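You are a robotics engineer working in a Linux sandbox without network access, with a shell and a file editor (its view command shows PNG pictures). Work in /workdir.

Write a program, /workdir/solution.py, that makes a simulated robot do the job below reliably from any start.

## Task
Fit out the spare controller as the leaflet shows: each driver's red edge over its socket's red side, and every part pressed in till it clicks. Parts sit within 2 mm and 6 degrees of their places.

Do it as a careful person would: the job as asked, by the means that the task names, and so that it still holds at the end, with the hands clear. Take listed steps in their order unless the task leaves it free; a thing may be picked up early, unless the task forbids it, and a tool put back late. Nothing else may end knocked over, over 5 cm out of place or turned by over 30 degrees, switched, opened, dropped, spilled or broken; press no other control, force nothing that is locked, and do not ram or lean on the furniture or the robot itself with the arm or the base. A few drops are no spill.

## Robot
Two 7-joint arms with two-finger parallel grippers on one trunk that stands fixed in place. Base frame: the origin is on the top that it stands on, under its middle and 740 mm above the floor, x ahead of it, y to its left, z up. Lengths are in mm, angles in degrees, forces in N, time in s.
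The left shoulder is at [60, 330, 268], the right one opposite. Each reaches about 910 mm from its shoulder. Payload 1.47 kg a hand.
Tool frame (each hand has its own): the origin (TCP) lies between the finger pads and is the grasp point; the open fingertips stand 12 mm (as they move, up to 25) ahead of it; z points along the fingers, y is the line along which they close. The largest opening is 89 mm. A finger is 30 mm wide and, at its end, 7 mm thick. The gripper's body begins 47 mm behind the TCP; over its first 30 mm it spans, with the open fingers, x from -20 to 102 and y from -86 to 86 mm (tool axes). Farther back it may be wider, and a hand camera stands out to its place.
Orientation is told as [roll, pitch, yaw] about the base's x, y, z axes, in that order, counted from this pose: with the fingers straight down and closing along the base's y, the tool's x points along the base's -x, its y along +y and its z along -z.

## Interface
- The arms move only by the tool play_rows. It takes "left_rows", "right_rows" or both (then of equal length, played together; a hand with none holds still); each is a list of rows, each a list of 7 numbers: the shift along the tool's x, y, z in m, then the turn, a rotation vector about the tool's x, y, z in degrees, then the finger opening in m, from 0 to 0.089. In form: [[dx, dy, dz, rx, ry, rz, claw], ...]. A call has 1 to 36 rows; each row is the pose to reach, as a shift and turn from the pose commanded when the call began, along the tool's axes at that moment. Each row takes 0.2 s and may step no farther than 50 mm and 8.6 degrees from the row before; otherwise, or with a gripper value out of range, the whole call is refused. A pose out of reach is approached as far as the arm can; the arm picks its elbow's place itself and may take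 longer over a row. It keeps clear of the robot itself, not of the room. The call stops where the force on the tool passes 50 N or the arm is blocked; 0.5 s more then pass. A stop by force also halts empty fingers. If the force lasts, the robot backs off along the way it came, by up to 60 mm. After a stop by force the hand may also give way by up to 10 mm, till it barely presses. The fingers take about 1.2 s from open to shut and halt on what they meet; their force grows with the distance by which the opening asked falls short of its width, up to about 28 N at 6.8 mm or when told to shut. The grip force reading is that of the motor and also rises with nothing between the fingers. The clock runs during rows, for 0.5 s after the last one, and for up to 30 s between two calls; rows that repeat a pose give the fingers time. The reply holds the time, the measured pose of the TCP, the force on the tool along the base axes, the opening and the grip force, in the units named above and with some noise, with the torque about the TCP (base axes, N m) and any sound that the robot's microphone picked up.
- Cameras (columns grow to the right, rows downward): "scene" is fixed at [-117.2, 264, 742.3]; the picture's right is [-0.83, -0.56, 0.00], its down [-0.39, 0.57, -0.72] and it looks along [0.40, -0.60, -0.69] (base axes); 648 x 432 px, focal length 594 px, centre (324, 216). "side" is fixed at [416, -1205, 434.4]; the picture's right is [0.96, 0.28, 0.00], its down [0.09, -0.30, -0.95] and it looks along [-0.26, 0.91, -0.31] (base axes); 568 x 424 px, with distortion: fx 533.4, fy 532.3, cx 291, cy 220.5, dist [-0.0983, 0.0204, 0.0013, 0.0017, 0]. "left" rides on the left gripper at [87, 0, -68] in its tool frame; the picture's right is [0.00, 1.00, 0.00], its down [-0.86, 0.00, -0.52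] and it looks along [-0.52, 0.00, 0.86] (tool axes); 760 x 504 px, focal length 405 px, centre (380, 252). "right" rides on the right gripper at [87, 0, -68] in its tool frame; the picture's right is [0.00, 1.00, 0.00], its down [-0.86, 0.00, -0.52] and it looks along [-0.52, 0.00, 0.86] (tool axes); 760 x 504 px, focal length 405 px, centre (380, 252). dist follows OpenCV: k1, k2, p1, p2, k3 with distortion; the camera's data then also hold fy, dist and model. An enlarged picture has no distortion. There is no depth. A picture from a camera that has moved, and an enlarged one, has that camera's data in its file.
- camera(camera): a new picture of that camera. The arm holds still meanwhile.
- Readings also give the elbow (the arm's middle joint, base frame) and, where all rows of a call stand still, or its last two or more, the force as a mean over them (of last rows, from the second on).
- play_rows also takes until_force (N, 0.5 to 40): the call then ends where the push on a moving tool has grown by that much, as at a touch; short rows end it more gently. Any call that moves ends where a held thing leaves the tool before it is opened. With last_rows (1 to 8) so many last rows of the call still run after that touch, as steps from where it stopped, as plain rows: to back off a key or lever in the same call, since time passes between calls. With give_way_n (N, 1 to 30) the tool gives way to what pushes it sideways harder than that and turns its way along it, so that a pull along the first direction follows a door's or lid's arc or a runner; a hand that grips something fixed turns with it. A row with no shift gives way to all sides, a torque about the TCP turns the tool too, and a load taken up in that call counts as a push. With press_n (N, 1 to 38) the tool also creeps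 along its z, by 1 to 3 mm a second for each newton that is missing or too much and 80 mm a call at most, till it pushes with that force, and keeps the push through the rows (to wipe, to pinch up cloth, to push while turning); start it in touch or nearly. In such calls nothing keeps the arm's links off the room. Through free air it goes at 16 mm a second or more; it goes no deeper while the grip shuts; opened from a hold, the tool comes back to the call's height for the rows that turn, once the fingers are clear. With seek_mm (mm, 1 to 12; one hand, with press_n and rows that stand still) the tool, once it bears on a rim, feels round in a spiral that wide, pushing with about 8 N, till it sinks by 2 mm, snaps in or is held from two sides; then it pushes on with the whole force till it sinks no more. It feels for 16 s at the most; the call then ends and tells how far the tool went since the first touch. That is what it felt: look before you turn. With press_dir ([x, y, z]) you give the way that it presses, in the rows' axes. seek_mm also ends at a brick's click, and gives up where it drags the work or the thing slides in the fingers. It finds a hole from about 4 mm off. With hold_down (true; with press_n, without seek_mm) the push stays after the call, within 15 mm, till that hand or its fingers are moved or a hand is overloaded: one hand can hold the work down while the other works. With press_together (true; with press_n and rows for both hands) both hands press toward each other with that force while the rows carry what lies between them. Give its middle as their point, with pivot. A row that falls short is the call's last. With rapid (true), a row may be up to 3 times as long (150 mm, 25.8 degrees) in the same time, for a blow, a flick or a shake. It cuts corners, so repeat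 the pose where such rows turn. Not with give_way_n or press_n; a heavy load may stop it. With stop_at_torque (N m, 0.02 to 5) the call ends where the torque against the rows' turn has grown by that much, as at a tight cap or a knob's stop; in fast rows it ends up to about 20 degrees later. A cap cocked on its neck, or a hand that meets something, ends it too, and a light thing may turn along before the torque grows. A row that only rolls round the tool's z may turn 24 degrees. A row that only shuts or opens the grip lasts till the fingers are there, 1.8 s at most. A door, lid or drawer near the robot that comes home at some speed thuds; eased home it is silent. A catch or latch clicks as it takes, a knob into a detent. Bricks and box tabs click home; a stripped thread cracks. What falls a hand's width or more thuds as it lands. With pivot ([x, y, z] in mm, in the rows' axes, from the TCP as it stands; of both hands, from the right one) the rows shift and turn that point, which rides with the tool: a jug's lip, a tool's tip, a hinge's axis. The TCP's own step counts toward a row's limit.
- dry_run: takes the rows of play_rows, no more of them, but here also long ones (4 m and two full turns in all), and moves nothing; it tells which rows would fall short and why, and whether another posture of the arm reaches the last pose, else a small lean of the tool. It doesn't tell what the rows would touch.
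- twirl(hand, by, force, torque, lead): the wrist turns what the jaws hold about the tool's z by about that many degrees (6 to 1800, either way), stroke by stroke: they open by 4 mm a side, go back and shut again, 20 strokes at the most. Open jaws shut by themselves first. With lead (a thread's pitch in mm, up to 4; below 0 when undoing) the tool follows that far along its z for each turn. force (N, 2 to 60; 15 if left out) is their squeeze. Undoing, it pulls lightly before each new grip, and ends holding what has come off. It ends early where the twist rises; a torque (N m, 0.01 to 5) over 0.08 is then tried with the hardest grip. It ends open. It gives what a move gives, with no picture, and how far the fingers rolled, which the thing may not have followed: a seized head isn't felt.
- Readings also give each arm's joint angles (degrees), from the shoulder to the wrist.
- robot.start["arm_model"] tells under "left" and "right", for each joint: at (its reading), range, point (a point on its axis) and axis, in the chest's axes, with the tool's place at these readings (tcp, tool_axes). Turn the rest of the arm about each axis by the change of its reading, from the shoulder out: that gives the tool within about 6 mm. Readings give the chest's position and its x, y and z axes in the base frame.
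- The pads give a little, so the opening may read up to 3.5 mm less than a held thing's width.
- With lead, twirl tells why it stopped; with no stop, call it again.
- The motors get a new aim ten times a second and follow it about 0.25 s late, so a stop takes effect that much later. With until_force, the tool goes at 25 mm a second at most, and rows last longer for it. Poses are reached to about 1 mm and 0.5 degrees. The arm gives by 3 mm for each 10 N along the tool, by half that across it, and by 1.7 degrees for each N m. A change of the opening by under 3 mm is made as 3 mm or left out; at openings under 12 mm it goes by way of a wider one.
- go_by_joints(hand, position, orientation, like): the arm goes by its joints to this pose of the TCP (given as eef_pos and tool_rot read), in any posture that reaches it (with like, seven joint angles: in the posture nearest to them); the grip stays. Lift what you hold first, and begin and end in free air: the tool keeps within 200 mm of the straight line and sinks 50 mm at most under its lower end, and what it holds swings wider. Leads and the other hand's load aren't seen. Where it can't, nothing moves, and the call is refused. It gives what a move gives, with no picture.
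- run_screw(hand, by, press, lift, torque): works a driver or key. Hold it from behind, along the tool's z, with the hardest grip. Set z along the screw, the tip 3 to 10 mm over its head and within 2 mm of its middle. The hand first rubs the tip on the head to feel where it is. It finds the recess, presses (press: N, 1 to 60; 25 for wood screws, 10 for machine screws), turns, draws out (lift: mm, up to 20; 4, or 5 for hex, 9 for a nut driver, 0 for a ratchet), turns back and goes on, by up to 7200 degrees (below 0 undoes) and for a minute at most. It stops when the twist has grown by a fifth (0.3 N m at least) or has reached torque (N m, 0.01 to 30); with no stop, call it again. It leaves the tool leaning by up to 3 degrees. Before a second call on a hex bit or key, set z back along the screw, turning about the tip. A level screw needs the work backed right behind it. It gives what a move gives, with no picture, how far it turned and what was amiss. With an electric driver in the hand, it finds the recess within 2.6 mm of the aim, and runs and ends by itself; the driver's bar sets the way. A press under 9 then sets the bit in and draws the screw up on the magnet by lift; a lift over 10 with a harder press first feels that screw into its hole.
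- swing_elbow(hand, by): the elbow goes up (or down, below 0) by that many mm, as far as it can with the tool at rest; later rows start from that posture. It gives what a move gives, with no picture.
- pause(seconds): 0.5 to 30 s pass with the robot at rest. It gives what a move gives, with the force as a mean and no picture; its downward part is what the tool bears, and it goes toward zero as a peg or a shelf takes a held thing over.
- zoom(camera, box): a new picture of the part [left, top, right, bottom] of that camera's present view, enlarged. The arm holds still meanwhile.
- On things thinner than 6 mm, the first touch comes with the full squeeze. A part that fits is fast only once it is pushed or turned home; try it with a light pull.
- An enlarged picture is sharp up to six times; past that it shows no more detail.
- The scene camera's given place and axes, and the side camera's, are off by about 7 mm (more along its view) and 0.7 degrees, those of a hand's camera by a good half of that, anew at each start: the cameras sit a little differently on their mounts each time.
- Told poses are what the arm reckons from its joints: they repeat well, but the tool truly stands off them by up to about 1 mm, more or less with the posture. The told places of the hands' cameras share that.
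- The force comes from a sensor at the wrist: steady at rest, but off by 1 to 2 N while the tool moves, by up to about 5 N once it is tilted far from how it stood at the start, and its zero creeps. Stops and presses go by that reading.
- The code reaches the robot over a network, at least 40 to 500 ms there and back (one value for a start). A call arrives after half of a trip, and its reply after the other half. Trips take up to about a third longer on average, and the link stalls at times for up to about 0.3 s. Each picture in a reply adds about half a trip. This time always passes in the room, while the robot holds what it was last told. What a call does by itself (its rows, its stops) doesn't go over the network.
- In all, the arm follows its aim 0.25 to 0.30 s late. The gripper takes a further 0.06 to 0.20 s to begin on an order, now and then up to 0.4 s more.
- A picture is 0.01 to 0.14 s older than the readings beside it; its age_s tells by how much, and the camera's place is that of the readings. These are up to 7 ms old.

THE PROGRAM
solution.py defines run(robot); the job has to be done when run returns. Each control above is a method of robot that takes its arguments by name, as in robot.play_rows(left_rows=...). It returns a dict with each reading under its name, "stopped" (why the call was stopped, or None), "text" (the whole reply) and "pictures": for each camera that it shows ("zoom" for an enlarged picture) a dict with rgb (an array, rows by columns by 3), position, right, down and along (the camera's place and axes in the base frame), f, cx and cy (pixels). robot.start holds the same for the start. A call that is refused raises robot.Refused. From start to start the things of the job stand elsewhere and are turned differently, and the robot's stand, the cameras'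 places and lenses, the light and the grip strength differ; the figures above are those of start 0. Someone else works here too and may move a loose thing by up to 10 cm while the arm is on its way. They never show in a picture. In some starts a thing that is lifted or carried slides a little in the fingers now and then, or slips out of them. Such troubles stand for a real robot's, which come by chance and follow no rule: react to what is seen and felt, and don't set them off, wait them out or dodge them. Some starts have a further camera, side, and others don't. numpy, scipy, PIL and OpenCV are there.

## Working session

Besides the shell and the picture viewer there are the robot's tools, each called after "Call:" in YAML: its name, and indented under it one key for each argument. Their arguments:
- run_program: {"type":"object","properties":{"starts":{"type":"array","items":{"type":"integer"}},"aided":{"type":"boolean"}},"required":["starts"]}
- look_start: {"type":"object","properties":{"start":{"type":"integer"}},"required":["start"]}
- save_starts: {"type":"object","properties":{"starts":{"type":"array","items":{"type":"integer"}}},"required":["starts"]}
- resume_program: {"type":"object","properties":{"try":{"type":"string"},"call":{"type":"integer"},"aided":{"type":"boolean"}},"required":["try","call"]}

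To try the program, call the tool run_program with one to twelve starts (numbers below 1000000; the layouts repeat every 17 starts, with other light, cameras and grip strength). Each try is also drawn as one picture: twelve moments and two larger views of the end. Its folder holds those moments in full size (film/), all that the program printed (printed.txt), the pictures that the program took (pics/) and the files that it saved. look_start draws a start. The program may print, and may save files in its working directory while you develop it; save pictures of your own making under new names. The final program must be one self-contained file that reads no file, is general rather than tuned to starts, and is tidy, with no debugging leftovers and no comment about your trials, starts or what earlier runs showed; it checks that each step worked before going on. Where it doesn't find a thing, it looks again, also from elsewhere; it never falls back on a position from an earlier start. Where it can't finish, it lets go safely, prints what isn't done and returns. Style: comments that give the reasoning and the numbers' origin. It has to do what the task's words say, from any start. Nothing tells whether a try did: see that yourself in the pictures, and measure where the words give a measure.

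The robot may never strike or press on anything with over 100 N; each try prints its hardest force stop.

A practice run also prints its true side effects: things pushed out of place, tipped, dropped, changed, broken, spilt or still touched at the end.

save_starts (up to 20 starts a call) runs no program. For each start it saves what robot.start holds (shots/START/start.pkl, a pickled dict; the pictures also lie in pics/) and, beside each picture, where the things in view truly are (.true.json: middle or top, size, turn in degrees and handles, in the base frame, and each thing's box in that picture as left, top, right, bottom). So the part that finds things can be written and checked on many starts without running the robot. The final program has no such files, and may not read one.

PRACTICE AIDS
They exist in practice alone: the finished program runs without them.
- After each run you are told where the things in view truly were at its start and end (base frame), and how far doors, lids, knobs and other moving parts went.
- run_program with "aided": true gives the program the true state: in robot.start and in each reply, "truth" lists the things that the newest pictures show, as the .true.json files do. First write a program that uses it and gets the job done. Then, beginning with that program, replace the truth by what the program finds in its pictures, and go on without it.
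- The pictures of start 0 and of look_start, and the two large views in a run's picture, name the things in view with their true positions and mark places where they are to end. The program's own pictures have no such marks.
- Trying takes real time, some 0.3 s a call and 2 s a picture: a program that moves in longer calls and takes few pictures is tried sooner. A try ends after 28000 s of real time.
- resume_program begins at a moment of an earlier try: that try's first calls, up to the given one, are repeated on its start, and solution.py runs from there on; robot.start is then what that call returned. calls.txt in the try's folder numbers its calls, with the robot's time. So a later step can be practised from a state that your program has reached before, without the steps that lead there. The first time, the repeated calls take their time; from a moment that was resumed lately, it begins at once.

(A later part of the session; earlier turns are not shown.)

Call:
run_program:
  starts: [212,213,214,215,216,217,218,219,220,221,222,223]

```text
start 212: the program ran to its end; ended at 583 s after 420 calls; force stops 0; side effects: none; picture: runs/054_start212/film.png
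truly, at the start (base frame, mm): blue stepper driver middle [139.0, -252.0, 16.0], turned -98.0 degrees; blue stepper driver middle [197.0, -209.0, 16.0], turned -98.0 degrees; blue stepper driver middle [242.0, -266.0, 16.0], turned -98.0 degrees; gold stepper driver middle [190.0, -259.0, 16.0], turned -98.0 degrees; gold stepper driver middle [146.0, -202.0, 16.0], turned -98.0 degrees; red fuse middle [182.0, -569.0, 15.0], turned -80.0 degrees; blue fuse middle [92.0, -585.0, 15.0], turned -80.0 degrees; yellow fuse middle [137.0, -577.0, 15.0], turned -80.0 degrees; bed relay middle [228.0, -561.0, 22.0], turned -80.0 degrees; fan bridge middle [383.0, -342.0, 22.0], turned -117.0 degrees; carriage leaflet middle [549.0, 88.0, 133.0], turned -90.0 degrees; thumb nut middle [266.0, 60.0, 41.0], turned -90.0 degrees; thumb nut middle [266.0, 116.0, 41.0], turned -90.0 degrees; carriage wheel middle [266.0, 60.0, 19.0], turned -90.0 degrees; fuse stand middle [160.0, -573.0, 7.0], turned -80.0 degrees; front plate middle [236.0, 88.0, 38.0], turned -90.0 degrees
truly, at the end (base frame, mm): blue stepper driver middle [277.0, -376.0, 26.0], turned -90.0 degrees; blue stepper driver middle [277.0, -347.0, 26.0], turned -90.0 degrees; blue stepper driver middle [277.0, -405.0, 26.0], turned -90.0 degrees; gold stepper driver middle [277.0, -463.0, 26.0], turned -90.0 degrees; gold stepper driver middle [277.0, -434.0, 26.0], turned -90.0 degrees; red fuse middle [221.0, -343.0, 24.0], turned -90.0 degrees; blue fuse middle [221.0, -381.0, 24.0], turned -90.0 degrees; yellow fuse middle [221.0, -419.0, 24.0], turned -90.0 degrees; bed relay middle [221.0, -459.0, 30.0], turned -90.0 degrees; fan bridge middle [277.0, -405.0, 36.0], turned -90.0 degrees; antistatic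 mat middle [194.0, -234.0, 2.0], turned -98.0 degrees; carriage wheel middle [230.0, -112.0, 17.0], turned -90.0 degrees; thumb nut middle [266.0, 116.0, 41.0], turned -90.0 degrees; wheel stand middle [230.0, -112.0, 9.0], turned -90.0 degrees; controller leaflet middle [582.0, -381.0, 133.0], turned -90.0 degrees; carriage leaflet middle [549.0, 88.0, 133.0], turned -90.0 degrees
fan bridge in its posts: it slipped out of the fingers
All ten parts are pressed home.

start 213: the program ran to its end; ended at 514 s after 412 calls; force stops 0; side effects: none; picture: runs/054_start213/film.png
truly, at the start (base frame, mm): blue stepper driver middle [255.0, -244.0, 16.0], turned -85.0 degrees; blue stepper driver middle [302.0, -189.0, 16.0], turned -85.0 degrees; blue stepper driver middle [358.0, -235.0, 16.0], turned -85.0 degrees; gold stepper driver middle [306.0, -239.0, 16.0], turned -85.0 degrees; gold stepper driver middle [250.0, -194.0, 16.0], turned -85.0 degrees; red fuse middle [341.0, -579.0, 15.0], turned -64.0 degrees; blue fuse middle [258.0, -619.0, 15.0], turned -64.0 degrees; yellow fuse middle [299.0, -599.0, 15.0], turned -64.0 degrees; bed relay middle [382.0, -559.0, 22.0], turned -64.0 degrees; fan bridge middle [372.0, -414.0, 22.0], turned -79.0 degrees; carriage leaflet middle [549.0, 88.0, 133.0], turned -90.0 degrees; thumb nut middle [266.0, 60.0, 41.0], turned -90.0 degrees; thumb nut middle [266.0, 116.0, 41.0], turned -90.0 degrees; carriage wheel middle [266.0, 60.0, 19.0], turned -90.0 degrees; front plate middle [236.0, 88.0, 38.0], turned -90.0 degrees; carriage wheel middle [230.0, -112.0, 17.0], turned -90.0 degrees
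truly, at the end (base frame, mm): blue stepper driver middle [277.0, -405.0, 26.0], turned -90.0 degrees; blue stepper driver middle [277.0, -376.0, 26.0], turned -90.0 degrees; blue stepper driver middle [277.0, -347.0, 26.0], turned -90.0 degrees; gold stepper driver middle [277.0, -463.0, 26.0], turned -90.0 degrees; gold stepper driver middle [277.0, -434.0, 26.0], turned -90.0 degrees; red fuse middle [221.0, -343.0, 24.0], turned -90.0 degrees; blue fuse middle [221.0, -381.0, 24.0], turned -90.0 degrees; yellow fuse middle [221.0, -419.0, 24.0], turned -90.0 degrees; bed relay middle [221.0, -459.0, 30.0], turned -90.0 degrees; fan bridge middle [277.0, -405.0, 36.0], turned -90.0 degrees; antistatic mat middle [304.0, -214.0, 2.0], turned -85.0 degrees; carriage wheel middle [230.0, -112.0, 17.0], turned -90.0 degrees; controller leaflet middle [566.0, -356.0, 133.0], turned -84.0 degrees; thumb nut middle [266.0, 116.0, 41.0], turned -90.0 degrees; wheel stand middle [230.0, -112.0, 9.0], turned -90.0 degrees; carriage leaflet middle [549.0, 88.0, 133.0], turned -90.0 degrees
All ten parts are pressed home.

start 214: the program ran to its end; ended at 671 s after 450 calls; force stops 0; side effects: none; picture: runs/054_start214/film.png
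truly, at the start (base frame, mm): blue stepper driver middle [148.0, -250.0, 16.0], turned -87.0 degrees; blue stepper driver middle [197.0, -198.0, 16.0], turned -87.0 degrees; blue stepper driver middle [252.0, -246.0, 16.0], turned -87.0 degrees; gold stepper driver middle [200.0, -248.0, 16.0], turned -87.0 degrees; gold stepper driver middle [145.0, -200.0, 16.0], turned -87.0 degrees; red fuse middle [248.0, -606.0, 15.0], turned -64.0 degrees; blue fuse middle [166.0, -646.0, 15.0], turned -64.0 degrees; yellow fuse middle [207.0, -626.0, 15.0], turned -64.0 degrees; bed relay middle [290.0, -586.0, 22.0], turned -64.0 degrees; fan bridge middle [311.0, -438.0, 22.0], turned -108.0 degrees; carriage leaflet middle [549.0, 88.0, 133.0], turned -90.0 degrees; thumb nut middle [266.0, 60.0, 41.0], turned -90.0 degrees; fuse stand middle [228.0, -616.0, 7.0], turned -64.0 degrees; carriage wheel middle [266.0, 60.0, 19.0], turned -90.0 degrees; thumb nut middle [266.0, 116.0, 41.0], turned -90.0 degrees; front plate middle [236.0, 88.0, 38.0], turned -90.0 degrees
truly, at the end (base frame, mm): blue stepper driver middle [277.0, -405.0, 26.0], turned -90.0 degrees; blue stepper driver middle [277.0, -376.0, 26.0], turned -90.0 degrees; blue stepper driver middle [277.0, -347.0, 26.0], turned -90.0 degrees; gold stepper driver middle [277.0, -434.0, 26.0], turned -90.0 degrees; gold stepper driver middle [277.0, -463.0, 26.0], turned -90.0 degrees; red fuse middle [221.0, -343.0, 24.0], turned -90.0 degrees; blue fuse middle [221.0, -381.0, 24.0], turned -90.0 degrees; yellow fuse middle [221.0, -419.0, 24.0], turned -90.0 degrees; bed relay middle [221.0, -459.0, 30.0], turned -90.0 degrees; fan bridge middle [277.0, -405.0, 36.0], turned -90.0 degrees; antistatic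 mat middle [198.0, -223.0, 2.0], turned -87.0 degrees; carriage wheel middle [230.0, -112.0, 17.0], turned -90.0 degrees; controller leaflet middle [533.0, -469.0, 133.0], turned -85.0 degrees; thumb nut middle [266.0, 116.0, 41.0], turned -90.0 degrees; wheel stand middle [230.0, -112.0, 9.0], turned -90.0 degrees; carriage leaflet middle [549.0, 88.0, 133.0], turned -90.0 degrees
All ten parts are pressed home.

start 215: the program ran to its end; ended at 625 s after 490 calls; force stops 0; side effects: none; picture: runs/054_start215/film.png
truly, at the start (base frame, mm): blue stepper driver middle [237.0, -239.0, 16.0], turned -103.0 degrees; blue stepper driver middle [299.0, -202.0, 16.0], turned -103.0 degrees; blue stepper driver middle [338.0, -262.0, 16.0], turned -103.0 degrees; gold stepper driver middle [287.0, -251.0, 16.0], turned -103.0 degrees; gold stepper driver middle [248.0, -190.0, 16.0], turned -103.0 degrees; red fuse middle [343.0, -569.0, 15.0], turned -73.0 degrees; blue fuse middle [255.0, -596.0, 15.0], turned -73.0 degrees; yellow fuse middle [299.0, -582.0, 15.0], turned -73.0 degrees; bed relay middle [387.0, -555.0, 22.0], turned -73.0 degrees; fan bridge middle [353.0, -401.0, 22.0], turned -94.0 degrees; carriage leaflet middle [549.0, 88.0, 133.0], turned -90.0 degrees; thumb nut middle [266.0, 60.0, 41.0], turned -90.0 degrees; thumb nut middle [266.0, 116.0, 41.0], turned -90.0 degrees; carriage wheel middle [266.0, 60.0, 19.0], turned -90.0 degrees; fuse stand middle [321.0, -575.0, 7.0], turned -73.0 degrees; front plate middle [236.0, 88.0, 38.0], turned -90.0 degrees
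truly, at the end (base frame, mm): blue stepper driver middle [277.0, -405.0, 26.0], turned -90.0 degrees; blue stepper driver middle [277.0, -347.0, 26.0], turned -90.0 degrees; blue stepper driver middle [277.0, -376.0, 26.0], turned -91.0 degrees; gold stepper driver middle [277.0, -463.0, 26.0], turned -90.0 degrees; gold stepper driver middle [277.0, -434.0, 26.0], turned -90.0 degrees; red fuse middle [221.0, -343.0, 24.0], turned -90.0 degrees; blue fuse middle [221.0, -381.0, 24.0], turned -90.0 degrees; yellow fuse middle [221.0, -419.0, 24.0], turned 90.0 degrees; bed relay middle [221.0, -459.0, 30.0], turned -90.0 degrees; fan bridge middle [277.0, -405.0, 36.0], turned -90.0 degrees; antistatic mat middle [293.0, -226.0, 2.0], turned -103.0 degrees; carriage wheel middle [230.0, -112.0, 17.0], turned -90.0 degrees; thumb nut middle [266.0, 116.0, 41.0], turned -90.0 degrees; wheel stand middle [230.0, -112.0, 9.0], turned -90.0 degrees; controller leaflet middle [556.0, -475.0, 133.0], turned -96.0 degrees; carriage leaflet middle [549.0, 88.0, 133.0], turned -90.0 degrees
yellow fuse in the 20 A holder: it slipped out of the fingers
All ten parts are pressed home.

start 216: the program ran to its end; ended at 481 s after 412 calls; force stops 0; side effects: none; picture: runs/054_start216/film.png
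truly, at the start (base frame, mm): blue stepper driver middle [182.0, -256.0, 16.0], turned -77.0 degrees; blue stepper driver middle [222.0, -196.0, 16.0], turned -77.0 degrees; blue stepper driver middle [283.0, -233.0, 16.0], turned -77.0 degrees; gold stepper driver middle [233.0, -245.0, 16.0], turned -77.0 degrees; gold stepper driver middle [171.0, -207.0, 16.0], turned -77.0 degrees; red fuse middle [262.0, -616.0, 15.0], turned -81.0 degrees; blue fuse middle [171.0, -630.0, 15.0], turned -81.0 degrees; yellow fuse middle [216.0, -623.0, 15.0], turned -81.0 degrees; bed relay middle [307.0, -608.0, 22.0], turned -81.0 degrees; fan bridge middle [361.0, -401.0, 22.0], turned -77.0 degrees; carriage leaflet middle [549.0, 88.0, 133.0], turned -90.0 degrees; fuse stand middle [239.0, -619.0, 7.0], turned -81.0 degrees; thumb nut middle [266.0, 60.0, 41.0], turned -90.0 degrees; thumb nut middle [266.0, 116.0, 41.0], turned -90.0 degrees; carriage wheel middle [266.0, 60.0, 19.0], turned -90.0 degrees; front plate middle [236.0, 88.0, 38.0], turned -90.0 degrees
truly, at the end (base frame, mm): blue stepper driver middle [277.0, -405.0, 26.0], turned -90.0 degrees; blue stepper driver middle [277.0, -376.0, 26.0], turned -90.0 degrees; blue stepper driver middle [277.0, -347.0, 26.0], turned -90.0 degrees; gold stepper driver middle [277.0, -463.0, 26.0], turned -90.0 degrees; gold stepper driver middle [277.0, -434.0, 26.0], turned -90.0 degrees; red fuse middle [221.0, -343.0, 24.0], turned -90.0 degrees; blue fuse middle [221.0, -381.0, 24.0], turned -90.0 degrees; yellow fuse middle [221.0, -419.0, 24.0], turned -90.0 degrees; bed relay middle [221.0, -459.0, 30.0], turned -90.0 degrees; fan bridge middle [277.0, -405.0, 36.0], turned -90.0 degrees; antistatic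 mat middle [227.0, -220.0, 2.0], turned -77.0 degrees; carriage wheel middle [230.0, -112.0, 17.0], turned -90.0 degrees; thumb nut middle [266.0, 116.0, 41.0], turned -90.0 degrees; controller leaflet middle [572.0, -355.0, 133.0], turned -86.0 degrees; wheel stand middle [230.0, -112.0, 9.0], turned -90.0 degrees; carriage leaflet middle [549.0, 88.0, 133.0], turned -90.0 degrees
All ten parts are pressed home.

start 217: the program ran to its end; ended at 471 s after 369 calls; force stops 1, the hardest at 50 N; side effects: none; picture: runs/054_start217/film.png
truly, at the start (base frame, mm): blue stepper driver middle [266.0, -244.0, 16.0], turned -98.0 degrees; blue stepper driver middle [325.0, -202.0, 16.0], turned -98.0 degrees; blue stepper driver middle [369.0, -259.0, 16.0], turned -98.0 degrees; gold stepper driver middle [318.0, -251.0, 16.0], turned -98.0 degrees; gold stepper driver middle [273.0, -194.0, 16.0], turned -98.0 degrees; red fuse middle [280.0, -589.0, 15.0], turned -109.0 degrees; blue fuse middle [193.0, -559.0, 15.0], turned -109.0 degrees; yellow fuse middle [236.0, -574.0, 15.0], turned -109.0 degrees; bed relay middle [323.0, -604.0, 22.0], turned -109.0 degrees; fan bridge middle [377.0, -396.0, 22.0], turned -77.0 degrees; carriage leaflet middle [549.0, 88.0, 133.0], turned -90.0 degrees; thumb nut middle [266.0, 60.0, 41.0], turned -90.0 degrees; antistatic mat middle [321.0, -227.0, 2.0], turned -98.0 degrees; carriage wheel middle [266.0, 60.0, 19.0], turned -90.0 degrees; carriage wheel middle [230.0, -112.0, 17.0], turned -90.0 degrees; thumb nut middle [266.0, 116.0, 41.0], turned -90.0 degrees
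truly, at the end (base frame, mm): blue stepper driver middle [277.0, -405.0, 26.0], turned -90.0 degrees; blue stepper driver middle [277.0, -347.0, 26.0], turned -90.0 degrees; blue stepper driver middle [277.0, -376.0, 26.0], turned -89.0 degrees; gold stepper driver middle [277.0, -463.0, 26.0], turned -90.0 degrees; gold stepper driver middle [277.0, -434.0, 26.0], turned -90.0 degrees; red fuse middle [221.0, -343.0, 24.0], turned -90.0 degrees; blue fuse middle [221.0, -381.0, 24.0], turned -90.0 degrees; yellow fuse middle [221.0, -419.0, 24.0], turned -90.0 degrees; bed relay middle [221.0, -459.0, 30.0], turned -90.0 degrees; fan bridge middle [277.0, -405.0, 36.0], turned -90.0 degrees; antistatic mat middle [321.0, -227.0, 2.0], turned -98.0 degrees; carriage wheel middle [230.0, -112.0, 17.0], turned -90.0 degrees; controller leaflet middle [557.0, -403.0, 133.0], turned -85.0 degrees; thumb nut middle [266.0, 116.0, 41.0], turned -90.0 degrees; wheel stand middle [230.0, -112.0, 9.0], turned -90.0 degrees; carriage leaflet middle [549.0, 88.0, 133.0], turned -90.0 degrees
All ten parts are pressed home.

start 218: the program ran to its end; ended at 433 s after 371 calls; force stops 0; side effects: none; picture: runs/054_start218/film.png
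truly, at the start (base frame, mm): blue stepper driver middle [141.0, -159.0, 16.0], turned -82.0 degrees; blue stepper driver middle [185.0, -103.0, 16.0], turned -82.0 degrees; blue stepper driver middle [244.0, -145.0, 16.0], turned -82.0 degrees; gold stepper driver middle [192.0, -152.0, 16.0], turned -82.0 degrees; gold stepper driver middle [134.0, -110.0, 16.0], turned -82.0 degrees; red fuse middle [283.0, -516.0, 15.0], turned -115.0 degrees; blue fuse middle [199.0, -477.0, 15.0], turned -115.0 degrees; yellow fuse middle [241.0, -497.0, 15.0], turned -115.0 degrees; bed relay middle [325.0, -535.0, 22.0], turned -115.0 degrees; fan bridge middle [352.0, -299.0, 22.0], turned -92.0 degrees; carriage leaflet middle [549.0, 188.0, 133.0], turned -90.0 degrees; thumb nut middle [266.0, 160.0, 41.0], turned -90.0 degrees; controller leaflet middle [558.0, -315.0, 133.0], turned -74.0 degrees; carriage wheel middle [230.0, -12.0, 17.0], turned -90.0 degrees; fuse stand middle [262.0, -506.0, 7.0], turned -115.0 degrees; carriage wheel middle [266.0, 160.0, 19.0], turned -90.0 degrees
truly, at the end (base frame, mm): blue stepper driver middle [277.0, -305.0, 26.0], turned -90.0 degrees; blue stepper driver middle [277.0, -247.0, 26.0], turned -90.0 degrees; blue stepper driver middle [277.0, -276.0, 26.0], turned -90.0 degrees; gold stepper driver middle [277.0, -334.0, 26.0], turned -90.0 degrees; gold stepper driver middle [277.0, -363.0, 26.0], turned -90.0 degrees; red fuse middle [221.0, -243.0, 24.0], turned -90.0 degrees; blue fuse middle [221.0, -281.0, 24.0], turned -90.0 degrees; yellow fuse middle [221.0, -319.0, 24.0], turned -90.0 degrees; bed relay middle [221.0, -359.0, 30.0], turned -90.0 degrees; fan bridge middle [277.0, -305.0, 36.0], turned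 -90.0 degrees; thumb nut middle [266.0, 216.0, 41.0], turned -90.0 degrees; carriage leaflet middle [549.0, 188.0, 133.0], turned -90.0 degrees; fuse stand middle [262.0, -506.0, 7.0], turned -115.0 degrees; thumb nut middle [266.0, 160.0, 41.0], turned -90.0 degrees; front plate middle [236.0, 188.0, 38.0], turned -90.0 degrees; controller leaflet middle [558.0, -315.0, 133.0], turned -74.0 degrees
All ten parts are pressed home.

start 219: the program ran to its end; ended at 543 s after 407 calls; force stops 0; side effects: none; picture: runs/054_start219/film.png
truly, at the start (base frame, mm): blue stepper driver middle [177.0, -263.0, 16.0], turned -97.0 degrees; blue stepper driver middle [235.0, -219.0, 16.0], turned -97.0 degrees; blue stepper driver middle [280.0, -275.0, 16.0], turned -97.0 degrees; gold stepper driver middle [229.0, -269.0, 16.0], turned -97.0 degrees; gold stepper driver middle [183.0, -213.0, 16.0], turned -97.0 degrees; red fuse middle [203.0, -611.0, 15.0], turned -98.0 degrees; blue fuse middle [112.0, -598.0, 15.0], turned -98.0 degrees; yellow fuse middle [157.0, -605.0, 15.0], turned -98.0 degrees; bed relay middle [248.0, -618.0, 22.0], turned -98.0 degrees; fan bridge middle [347.0, -493.0, 22.0], turned -107.0 degrees; carriage leaflet middle [549.0, 88.0, 133.0], turned -90.0 degrees; thumb nut middle [266.0, 60.0, 41.0], turned -90.0 degrees; carriage wheel middle [266.0, 60.0, 19.0], turned -90.0 degrees; carriage wheel middle [230.0, -112.0, 17.0], turned -90.0 degrees; wheel stand middle [230.0, -112.0, 9.0], turned -90.0 degrees; thumb nut middle [266.0, 116.0, 41.0], turned -90.0 degrees
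truly, at the end (base frame, mm): blue stepper driver middle [277.0, -376.0, 26.0], turned -90.0 degrees; blue stepper driver middle [277.0, -347.0, 26.0], turned -90.0 degrees; blue stepper driver middle [277.0, -405.0, 26.0], turned -90.0 degrees; gold stepper driver middle [277.0, -463.0, 26.0], turned -90.0 degrees; gold stepper driver middle [277.0, -434.0, 26.0], turned -90.0 degrees; red fuse middle [221.0, -343.0, 24.0], turned -90.0 degrees; blue fuse middle [221.0, -381.0, 24.0], turned -90.0 degrees; yellow fuse middle [221.0, -419.0, 24.0], turned -90.0 degrees; bed relay middle [221.0, -459.0, 30.0], turned -90.0 degrees; fan bridge middle [277.0, -405.0, 36.0], turned -90.0 degrees; antistatic mat middle [232.0, -244.0, 2.0], turned -97.0 degrees; carriage wheel middle [230.0, -112.0, 17.0], turned -90.0 degrees; controller leaflet middle [531.0, -477.0, 133.0], turned -97.0 degrees; thumb nut middle [266.0, 116.0, 41.0], turned -90.0 degrees; wheel stand middle [230.0, -112.0, 9.0], turned -90.0 degrees; carriage leaflet middle [549.0, 88.0, 133.0], turned -90.0 degrees
All ten parts are pressed home.

start 220: the program ran to its end; ended at 603 s after 446 calls; force stops 0; side effects: none; picture: runs/054_start220/film.png
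truly, at the start (base frame, mm): blue stepper driver middle [138.0, -142.0, 16.0], turned -100.0 degrees; blue stepper driver middle [198.0, -102.0, 16.0], turned -100.0 degrees; blue stepper driver middle [241.0, -160.0, 16.0], turned -100.0 degrees; gold stepper driver middle [189.0, -151.0, 16.0], turned -100.0 degrees; gold stepper driver middle [147.0, -93.0, 16.0], turned -100.0 degrees; red fuse middle [313.0, -466.0, 15.0], turned -70.0 degrees; blue fuse middle [226.0, -497.0, 15.0], turned -70.0 degrees; yellow fuse middle [270.0, -481.0, 15.0], turned -70.0 degrees; bed relay middle [356.0, -450.0, 22.0], turned -70.0 degrees; fan bridge middle [358.0, -294.0, 22.0], turned -79.0 degrees; fuse stand middle [291.0, -473.0, 7.0], turned -70.0 degrees; carriage leaflet middle [549.0, 188.0, 133.0], turned -90.0 degrees; controller leaflet middle [561.0, -298.0, 133.0], turned -85.0 degrees; carriage wheel middle [230.0, -12.0, 17.0], turned -90.0 degrees; thumb nut middle [266.0, 160.0, 41.0], turned -90.0 degrees; wheel stand middle [230.0, -12.0, 9.0], turned -90.0 degrees
truly, at the end (base frame, mm): blue stepper driver middle [277.0, -305.0, 26.0], turned -90.0 degrees; blue stepper driver middle [277.0, -247.0, 26.0], turned -90.0 degrees; blue stepper driver middle [277.0, -276.0, 26.0], turned -90.0 degrees; gold stepper driver middle [277.0, -334.0, 26.0], turned -90.0 degrees; gold stepper driver middle [277.0, -363.0, 26.0], turned -90.0 degrees; red fuse middle [221.0, -243.0, 24.0], turned -90.0 degrees; blue fuse middle [221.0, -281.0, 24.0], turned -90.0 degrees; yellow fuse middle [221.0, -319.0, 24.0], turned -90.0 degrees; bed relay middle [221.0, -359.0, 30.0], turned -90.0 degrees; fan bridge middle [277.0, -305.0, 36.0], turned -90.0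 degrees; fuse stand middle [291.0, -473.0, 7.0], turned -70.0 degrees; thumb nut middle [266.0, 216.0, 41.0], turned -90.0 degrees; carriage leaflet middle [549.0, 188.0, 133.0], turned -90.0 degrees; thumb nut middle [266.0, 160.0, 41.0], turned -90.0 degrees; front plate middle [236.0, 188.0, 38.0], turned -90.0 degrees; thumb nut middle [205.0, 188.0, 41.0], turned -90.0 degrees
blue driver in socket Z: it slipped out of the fingers
All ten parts are pressed home.

start 221: the program ran to its end; ended at 542 s after 400 calls; force stops 0; side effects: none; picture: runs/054_start221/film.png
truly, at the start (base frame, mm): blue stepper driver middle [137.0, -131.0, 16.0], turned -90.0 degrees; blue stepper driver middle [188.0, -81.0, 16.0], turned -90.0 degrees; blue stepper driver middle [241.0, -130.0, 16.0], turned -90.0 degrees; gold stepper driver middle [189.0, -131.0, 16.0], turned -90.0 degrees; gold stepper driver middle [136.0, -81.0, 16.0], turned -90.0 degrees; red fuse middle [282.0, -473.0, 15.0], turned -108.0 degrees; blue fuse middle [195.0, -444.0, 15.0], turned -108.0 degrees; yellow fuse middle [239.0, -458.0, 15.0], turned -108.0 degrees; bed relay middle [326.0, -487.0, 22.0], turned -108.0 degrees; fan bridge middle [391.0, -396.0, 22.0], turned -91.0 degrees; carriage leaflet middle [549.0, 188.0, 133.0], turned -90.0 degrees; carriage wheel middle [230.0, -12.0, 17.0], turned -90.0 degrees; wheel stand middle [230.0, -12.0, 9.0], turned -90.0 degrees; controller leaflet middle [576.0, -372.0, 133.0], turned -92.0 degrees; thumb nut middle [266.0, 160.0, 41.0], turned -90.0 degrees; antistatic mat middle [188.0, -106.0, 2.0], turned -90.0 degrees
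truly, at the end (base frame, mm): blue stepper driver middle [277.0, -305.0, 26.0], turned -90.0 degrees; blue stepper driver middle [277.0, -247.0, 26.0], turned -90.0 degrees; blue stepper driver middle [277.0, -276.0, 26.0], turned -90.0 degrees; gold stepper driver middle [277.0, -334.0, 26.0], turned -90.0 degrees; gold stepper driver middle [277.0, -363.0, 26.0], turned -90.0 degrees; red fuse middle [221.0, -243.0, 24.0], turned -90.0 degrees; blue fuse middle [221.0, -281.0, 24.0], turned -90.0 degrees; yellow fuse middle [221.0, -319.0, 24.0], turned -90.0 degrees; bed relay middle [221.0, -359.0, 30.0], turned -90.0 degrees; fan bridge middle [277.0, -305.0, 36.0], turned -90.0 degrees; fuse stand middle [261.0, -466.0, 7.0], turned -108.0 degrees; thumb nut middle [266.0, 216.0, 41.0], turned -90.0 degrees; carriage leaflet middle [549.0, 188.0, 133.0], turned -90.0 degrees; thumb nut middle [266.0, 160.0, 41.0], turned -90.0 degrees; front plate middle [236.0, 188.0, 38.0], turned -90.0 degrees; thumb nut middle [205.0, 188.0, 41.0], turned -90.0 degrees
All ten parts are pressed home.

start 222: the program ran to its end; ended at 435 s after 377 calls; force stops 0; side effects: none; picture: runs/054_start222/film.png
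truly, at the start (base frame, mm): blue stepper driver middle [232.0, -239.0, 16.0], turned -86.0 degrees; blue stepper driver middle [281.0, -186.0, 16.0], turned -86.0 degrees; blue stepper driver middle [336.0, -232.0, 16.0], turned -86.0 degrees; gold stepper driver middle [284.0, -236.0, 16.0], turned -86.0 degrees; gold stepper driver middle [229.0, -190.0, 16.0], turned -86.0 degrees; red fuse middle [375.0, -568.0, 15.0], turned -73.0 degrees; blue fuse middle [287.0, -595.0, 15.0], turned -73.0 degrees; yellow fuse middle [331.0, -581.0, 15.0], turned -73.0 degrees; bed relay middle [419.0, -555.0, 22.0], turned -73.0 degrees; fan bridge middle [377.0, -378.0, 22.0], turned -60.0 degrees; carriage leaflet middle [549.0, 88.0, 133.0], turned -90.0 degrees; controller leaflet middle [588.0, -387.0, 133.0], turned -95.0 degrees; thumb nut middle [266.0, 60.0, 41.0], turned -90.0 degrees; fuse stand middle [353.0, -575.0, 7.0], turned -73.0 degrees; front plate middle [236.0, 88.0, 38.0], turned -90.0 degrees; antistatic mat middle [283.0, -211.0, 2.0], turned -86.0 degrees
truly, at the end (base frame, mm): blue stepper driver middle [277.0, -405.0, 26.0], turned -90.0 degrees; blue stepper driver middle [277.0, -376.0, 26.0], turned -89.0 degrees; blue stepper driver middle [277.0, -347.0, 26.0], turned -89.0 degrees; gold stepper driver middle [277.0, -463.0, 26.0], turned -90.0 degrees; gold stepper driver middle [277.0, -434.0, 26.0], turned -89.0 degrees; red fuse middle [221.0, -343.0, 24.0], turned -90.0 degrees; blue fuse middle [221.0, -381.0, 24.0], turned -90.0 degrees; yellow fuse middle [221.0, -419.0, 24.0], turned -90.0 degrees; bed relay middle [221.0, -459.0, 30.0], turned -90.0 degrees; fan bridge middle [277.0, -405.0, 36.0], turned -90.0 degrees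; antistatic mat middle [283.0, -211.0, 2.0], turned -86.0 degrees; carriage wheel middle [230.0, -112.0, 17.0], turned -90.0 degrees; thumb nut middle [266.0, 116.0, 41.0], turned -90.0 degrees; wheel stand middle [230.0, -112.0, 9.0], turned -90.0 degrees; controller leaflet middle [588.0, -387.0, 133.0], turned -95.0 degrees; carriage leaflet middle [549.0, 88.0, 133.0], turned -90.0 degrees
All ten parts are pressed home.

start 223: the program ran to its end; ended at 465 s after 369 calls; force stops 0; side effects: none; picture: runs/054_start223/film.png
truly, at the start (base frame, mm): blue stepper driver middle [180.0, -239.0, 16.0], turned -96.0 degrees; blue stepper driver middle [238.0, -195.0, 16.0], turned -96.0 degrees; blue stepper driver middle [284.0, -251.0, 16.0], turned -96.0 degrees; gold stepper driver middle [232.0, -245.0, 16.0], turned -96.0 degrees; gold stepper driver middle [186.0, -190.0, 16.0], turned -96.0 degrees; red fuse middle [303.0, -584.0, 15.0], turned -113.0 degrees; blue fuse middle [219.0, -548.0, 15.0], turned -113.0 degrees; yellow fuse middle [261.0, -566.0, 15.0], turned -113.0 degrees; bed relay middle [346.0, -602.0, 22.0], turned -113.0 degrees; fan bridge middle [369.0, -406.0, 22.0], turned -87.0 degrees; carriage leaflet middle [549.0, 88.0, 133.0], turned -90.0 degrees; thumb nut middle [266.0, 60.0, 41.0], turned -90.0 degrees; carriage wheel middle [266.0, 60.0, 19.0], turned -90.0 degrees; thumb nut middle [266.0, 116.0, 41.0], turned -90.0 degrees; front plate middle [236.0, 88.0, 38.0], turned -90.0 degrees; carriage wheel middle [230.0, -112.0, 17.0], turned -90.0 degrees
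truly, at the end (base frame, mm): blue stepper driver middle [277.0, -405.0, 26.0], turned -90.0 degrees; blue stepper driver middle [277.0, -347.0, 26.0], turned -90.0 degrees; blue stepper driver middle [277.0, -376.0, 26.0], turned -90.0 degrees; gold stepper driver middle [277.0, -434.0, 26.0], turned -90.0 degrees; gold stepper driver middle [277.0, -463.0, 26.0], turned -90.0 degrees; red fuse middle [221.0, -343.0, 24.0], turned -90.0 degrees; blue fuse middle [221.0, -381.0, 24.0], turned -90.0 degrees; yellow fuse middle [221.0, -419.0, 24.0], turned -90.0 degrees; bed relay middle [221.0, -459.0, 30.0], turned -90.0 degrees; fan bridge middle [277.0, -405.0, 36.0], turned -90.0 degrees; antistatic mat middle [235.0, -220.0, 2.0], turned -96.0 degrees; controller leaflet middle [538.0, -379.0, 133.0], turned -82.0 degrees; carriage wheel middle [230.0, -112.0, 17.0], turned -90.0 degrees; thumb nut middle [266.0, 116.0, 41.0], turned -90.0 degrees; wheel stand middle [230.0, -112.0, 9.0], turned -90.0 degrees; fuse stand middle [282.0, -575.0, 7.0], turned -113.0 degrees
All ten parts are pressed home.
```

```bash
cd /workdir; awk '{d=$2-p; p=$2; printf "%s%s%.1f ", (NR%20==1? "\n"$1": ":""), substr($4,1,1), d}' runs/054_start217/calls.txt; echo; ls runs/054_start215/pics | grep png | tail -22 | tr '\n' ' '
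```

```text
1: p3.9 p4.1 g7.7 p0.9 d0.2 p1.9 c0.2 d0.8 p1.3 p2.1 c0.2 z11.7 d2.6 p1.3 p0.9 c0.2 z0.3 z1.5 z1.6 z1.7 
21: z1.5 z1.5 z0.6 z0.6 z0.5 z0.5 p1.8 d0.2 p2.5 z0.2 p1.3 p1.9 p1.6 p1.7 d0.1 p3.3 z0.2 p1.7 p1.9 p1.1 
41: z0.2 p1.4 p0.9 p2.1 p1.1 p1.1 p1.1 p1.1 p1.1 p1.1 z0.2 p1.7 p1.1 p1.5 z0.2 p2.2 d0.1 p1.3 p2.4 p1.2 
61: p1.1 p1.1 p1.1 p1.1 p1.1 p1.1 p1.1 p1.5 p0.9 z0.2 p2.3 d0.2 p1.9 z0.2 p1.4 p1.9 p1.5 p1.7 d0.1 p3.4 
81: z0.1 p1.8 p1.8 p1.1 z0.2 p1.4 p1.0 p2.3 p1.1 p1.1 p1.1 p1.1 p1.1 z0.1 p1.9 p1.3 p1.5 z0.1 p2.2 d0.2 
101: p1.3 p2.3 p1.1 p1.1 p1.1 p1.1 p1.1 p1.1 p1.1 p1.5 p0.9 z0.2 p2.4 d0.2 p1.9 z0.2 p1.3 p1.9 p1.3 p1.7 
121: d0.2 p3.5 z0.2 p1.8 p1.9 p1.1 z0.2 p1.5 p0.9 p2.3 p1.1 p1.1 p1.1 p1.1 p1.1 p1.1 p1.1 p1.0 p1.3 p1.5 
141: z0.2 p2.0 d0.2 p2.3 z0.2 p1.3 p1.9 p1.5 p1.8 d0.1 p4.1 z0.2 p1.7 p2.2 p1.1 z0.2 p1.4 p1.0 p2.1 p1.1 
161: p1.1 p1.1 p1.1 p1.1 p1.1 p0.9 p1.1 p1.5 z0.2 p2.0 d0.2 p2.1 z0.2 p1.3 p2.0 p1.4 p1.7 d0.2 p3.9 z0.2 
181: p1.7 p2.2 p1.1 z0.2 p1.4 p0.9 p2.3 p1.1 p1.1 p1.1 p1.1 p1.1 p1.1 p1.1 p0.9 p1.5 p1.5 z0.2 p2.2 d0.1 
201: p2.0 z0.1 p1.1 p1.9 p1.5 p1.7 d0.2 p4.1 z0.2 p1.2 p2.0 p1.1 z0.2 p1.1 p0.9 p1.9 p1.1 p1.1 p1.1 p1.1 
221: p1.1 p1.1 p1.1 p1.1 p0.9 p1.3 p1.5 z0.2 p1.5 d0.2 p2.3 z0.2 p1.0 p1.9 p1.5 p1.8 d0.1 p3.5 z0.2 p1.3 
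241: p1.8 p1.1 z0.2 p1.1 p0.9 p2.1 p1.1 p1.1 p1.1 p1.1 p1.1 p1.1 p1.1 p1.1 p0.9 p1.1 p1.5 z0.2 p1.5 d0.2 
261: p2.1 z0.1 p1.1 p1.9 p1.5 p1.7 d0.2 p3.1 z0.2 p1.3 p2.0 p1.1 z0.2 p1.1 p0.9 p2.1 p1.1 p1.1 p1.1 p1.1 
281: p1.1 p1.1 p1.1 p0.9 p1.3 p1.5 z0.2 p1.5 d0.2 p2.3 z0.2 p1.1 p1.9 p1.5 p1.7 d0.1 p3.3 z0.2 p1.3 p2.0 
301: p1.1 z0.2 p1.1 p0.9 p2.1 p1.1 p1.1 p1.1 p1.1 p1.1 p2.5 p1.1 p2.5 p1.1 p2.5 p1.1 z0.2 p1.3 p1.7 p1.5 
321: z0.2 p1.9 d0.1 p1.3 p1.9 p1.1 p1.1 p1.1 p1.1 p1.1 p1.1 p1.1 p1.2 p1.0 p1.3 p1.0 z0.1 p2.3 d0.2 p2.1 
341: z0.2 p1.3 p1.9 p1.5 p1.7 d0.2 p2.9 z0.1 p1.9 p2.0 p1.1 p1.2 z0.1 p1.6 p0.9 p2.3 p1.1 p1.1 p1.1 p1.1 
361: p1.1 p1.1 p1.1 p1.1 p0.9 p1.3 p1.5 z0.2 p3.2 
356_zoom.png 363_zoom.png 366_zoom.png 370_zoom.png 395_zoom.png 398_zoom.png 401_zoom.png 420_zoom.png 424_zoom.png 440_zoom.png 444_zoom.png 451_zoom.png 455_zoom.png 471_zoom.png 475_zoom.png 490_zoom.png 495_zoom.png 502_zoom.png 506_zoom.png 517_zoom.png 522_zoom.png 537_zoom.png 
```

View /workdir/runs/054_start215/film.png

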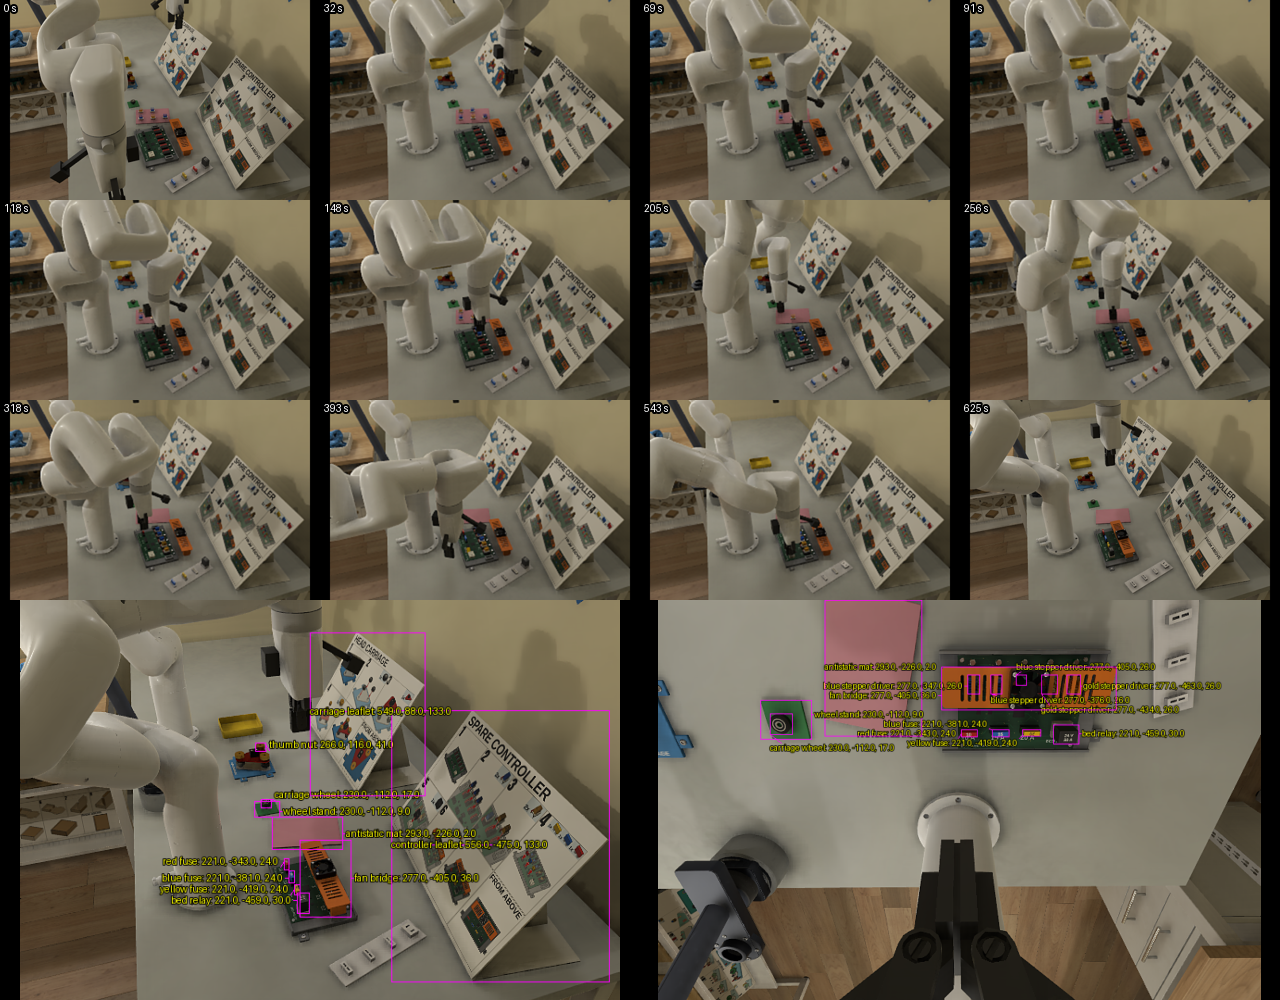

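```bash
cd /workdir && cat > solution.py <<'E'
def run(robot):
    s = robot.start
    print(s.get("stopped"), s.get("heard"), s["right_eef_pos"], s["right_contact_force"], s["text"].splitlines()[-3:])
E
```

```text
(no output)
```

Call:
resume_program:
  try: "runs/054_start217"
  call: 333

```text
start 217: the program ran to its end; ended at 426 s after 0 calls; force stops 1, the hardest at 50 N; side effects: bed relay is still touched; picture: runs/055_start217/film.png
truly, at the start (base frame, mm): blue stepper driver middle [266.0, -244.0, 16.0], turned -98.0 degrees; blue stepper driver middle [325.0, -202.0, 16.0], turned -98.0 degrees; blue stepper driver middle [369.0, -259.0, 16.0], turned -98.0 degrees; gold stepper driver middle [318.0, -251.0, 16.0], turned -98.0 degrees; gold stepper driver middle [273.0, -194.0, 16.0], turned -98.0 degrees; red fuse middle [280.0, -589.0, 15.0], turned -109.0 degrees; blue fuse middle [193.0, -559.0, 15.0], turned -109.0 degrees; yellow fuse middle [236.0, -574.0, 15.0], turned -109.0 degrees; bed relay middle [323.0, -604.0, 22.0], turned -109.0 degrees; fan bridge middle [377.0, -396.0, 22.0], turned -77.0 degrees; carriage leaflet middle [549.0, 88.0, 133.0], turned -90.0 degrees; thumb nut middle [266.0, 60.0, 41.0], turned -90.0 degrees; antistatic mat middle [321.0, -227.0, 2.0], turned -98.0 degrees; carriage wheel middle [266.0, 60.0, 19.0], turned -90.0 degrees; carriage wheel middle [230.0, -112.0, 17.0], turned -90.0 degrees; thumb nut middle [266.0, 116.0, 41.0], turned -90.0 degrees
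truly, at the end (base frame, mm): blue stepper driver middle [277.0, -405.0, 26.0], turned -90.0 degrees; blue stepper driver middle [277.0, -347.0, 26.0], turned -90.0 degrees; blue stepper driver middle [277.0, -376.0, 26.0], turned -89.0 degrees; gold stepper driver middle [277.0, -463.0, 26.0], turned -90.0 degrees; gold stepper driver middle [277.0, -434.0, 26.0], turned -90.0 degrees; red fuse middle [221.0, -343.0, 24.0], turned -90.0 degrees; blue fuse middle [221.0, -381.0, 24.0], turned -90.0 degrees; yellow fuse middle [221.0, -419.0, 24.0], turned -90.0 degrees; bed relay middle [221.0, -459.0, 30.0], turned -90.0 degrees; fan bridge middle [377.0, -396.0, 22.0], turned -77.0 degrees; fuse stand middle [258.0, -582.0, 7.0], turned -109.0 degrees; antistatic mat middle [321.0, -227.0, 2.0], turned -98.0 degrees; controller leaflet middle [557.0, -403.0, 133.0], turned -85.0 degrees; carriage wheel middle [230.0, -112.0, 17.0], turned -90.0 degrees; wheel stand middle [230.0, -112.0, 9.0], turned -90.0 degrees; thumb nut middle [266.0, 116.0, 41.0], turned -90.0 degrees
stopped in row 2 (right hand): the force on the tool passed its limit at 50 N (the readings are from after the stop); the commanded pose is now the measured one snap [221.2, -458.6, 70.2] [-0.2, 0.4, 1.8] ['heard: snap', 'stops so far: 1, the hardest at 50 N', 'stopped in row 2 (right hand): the force on the tool passed its limit at 50 N (the readings are from after the stop); the commanded pose is now the measured one']
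```

```bash
cd /workdir && cp old/solution_clean1.py solution.py && md5sum solution.py && cmp solution.py runs/054_start223/solution.py && echo same
```

```text
8ee0d30435a1b5cb392dda2269a6b9a2  solution.py
same
```

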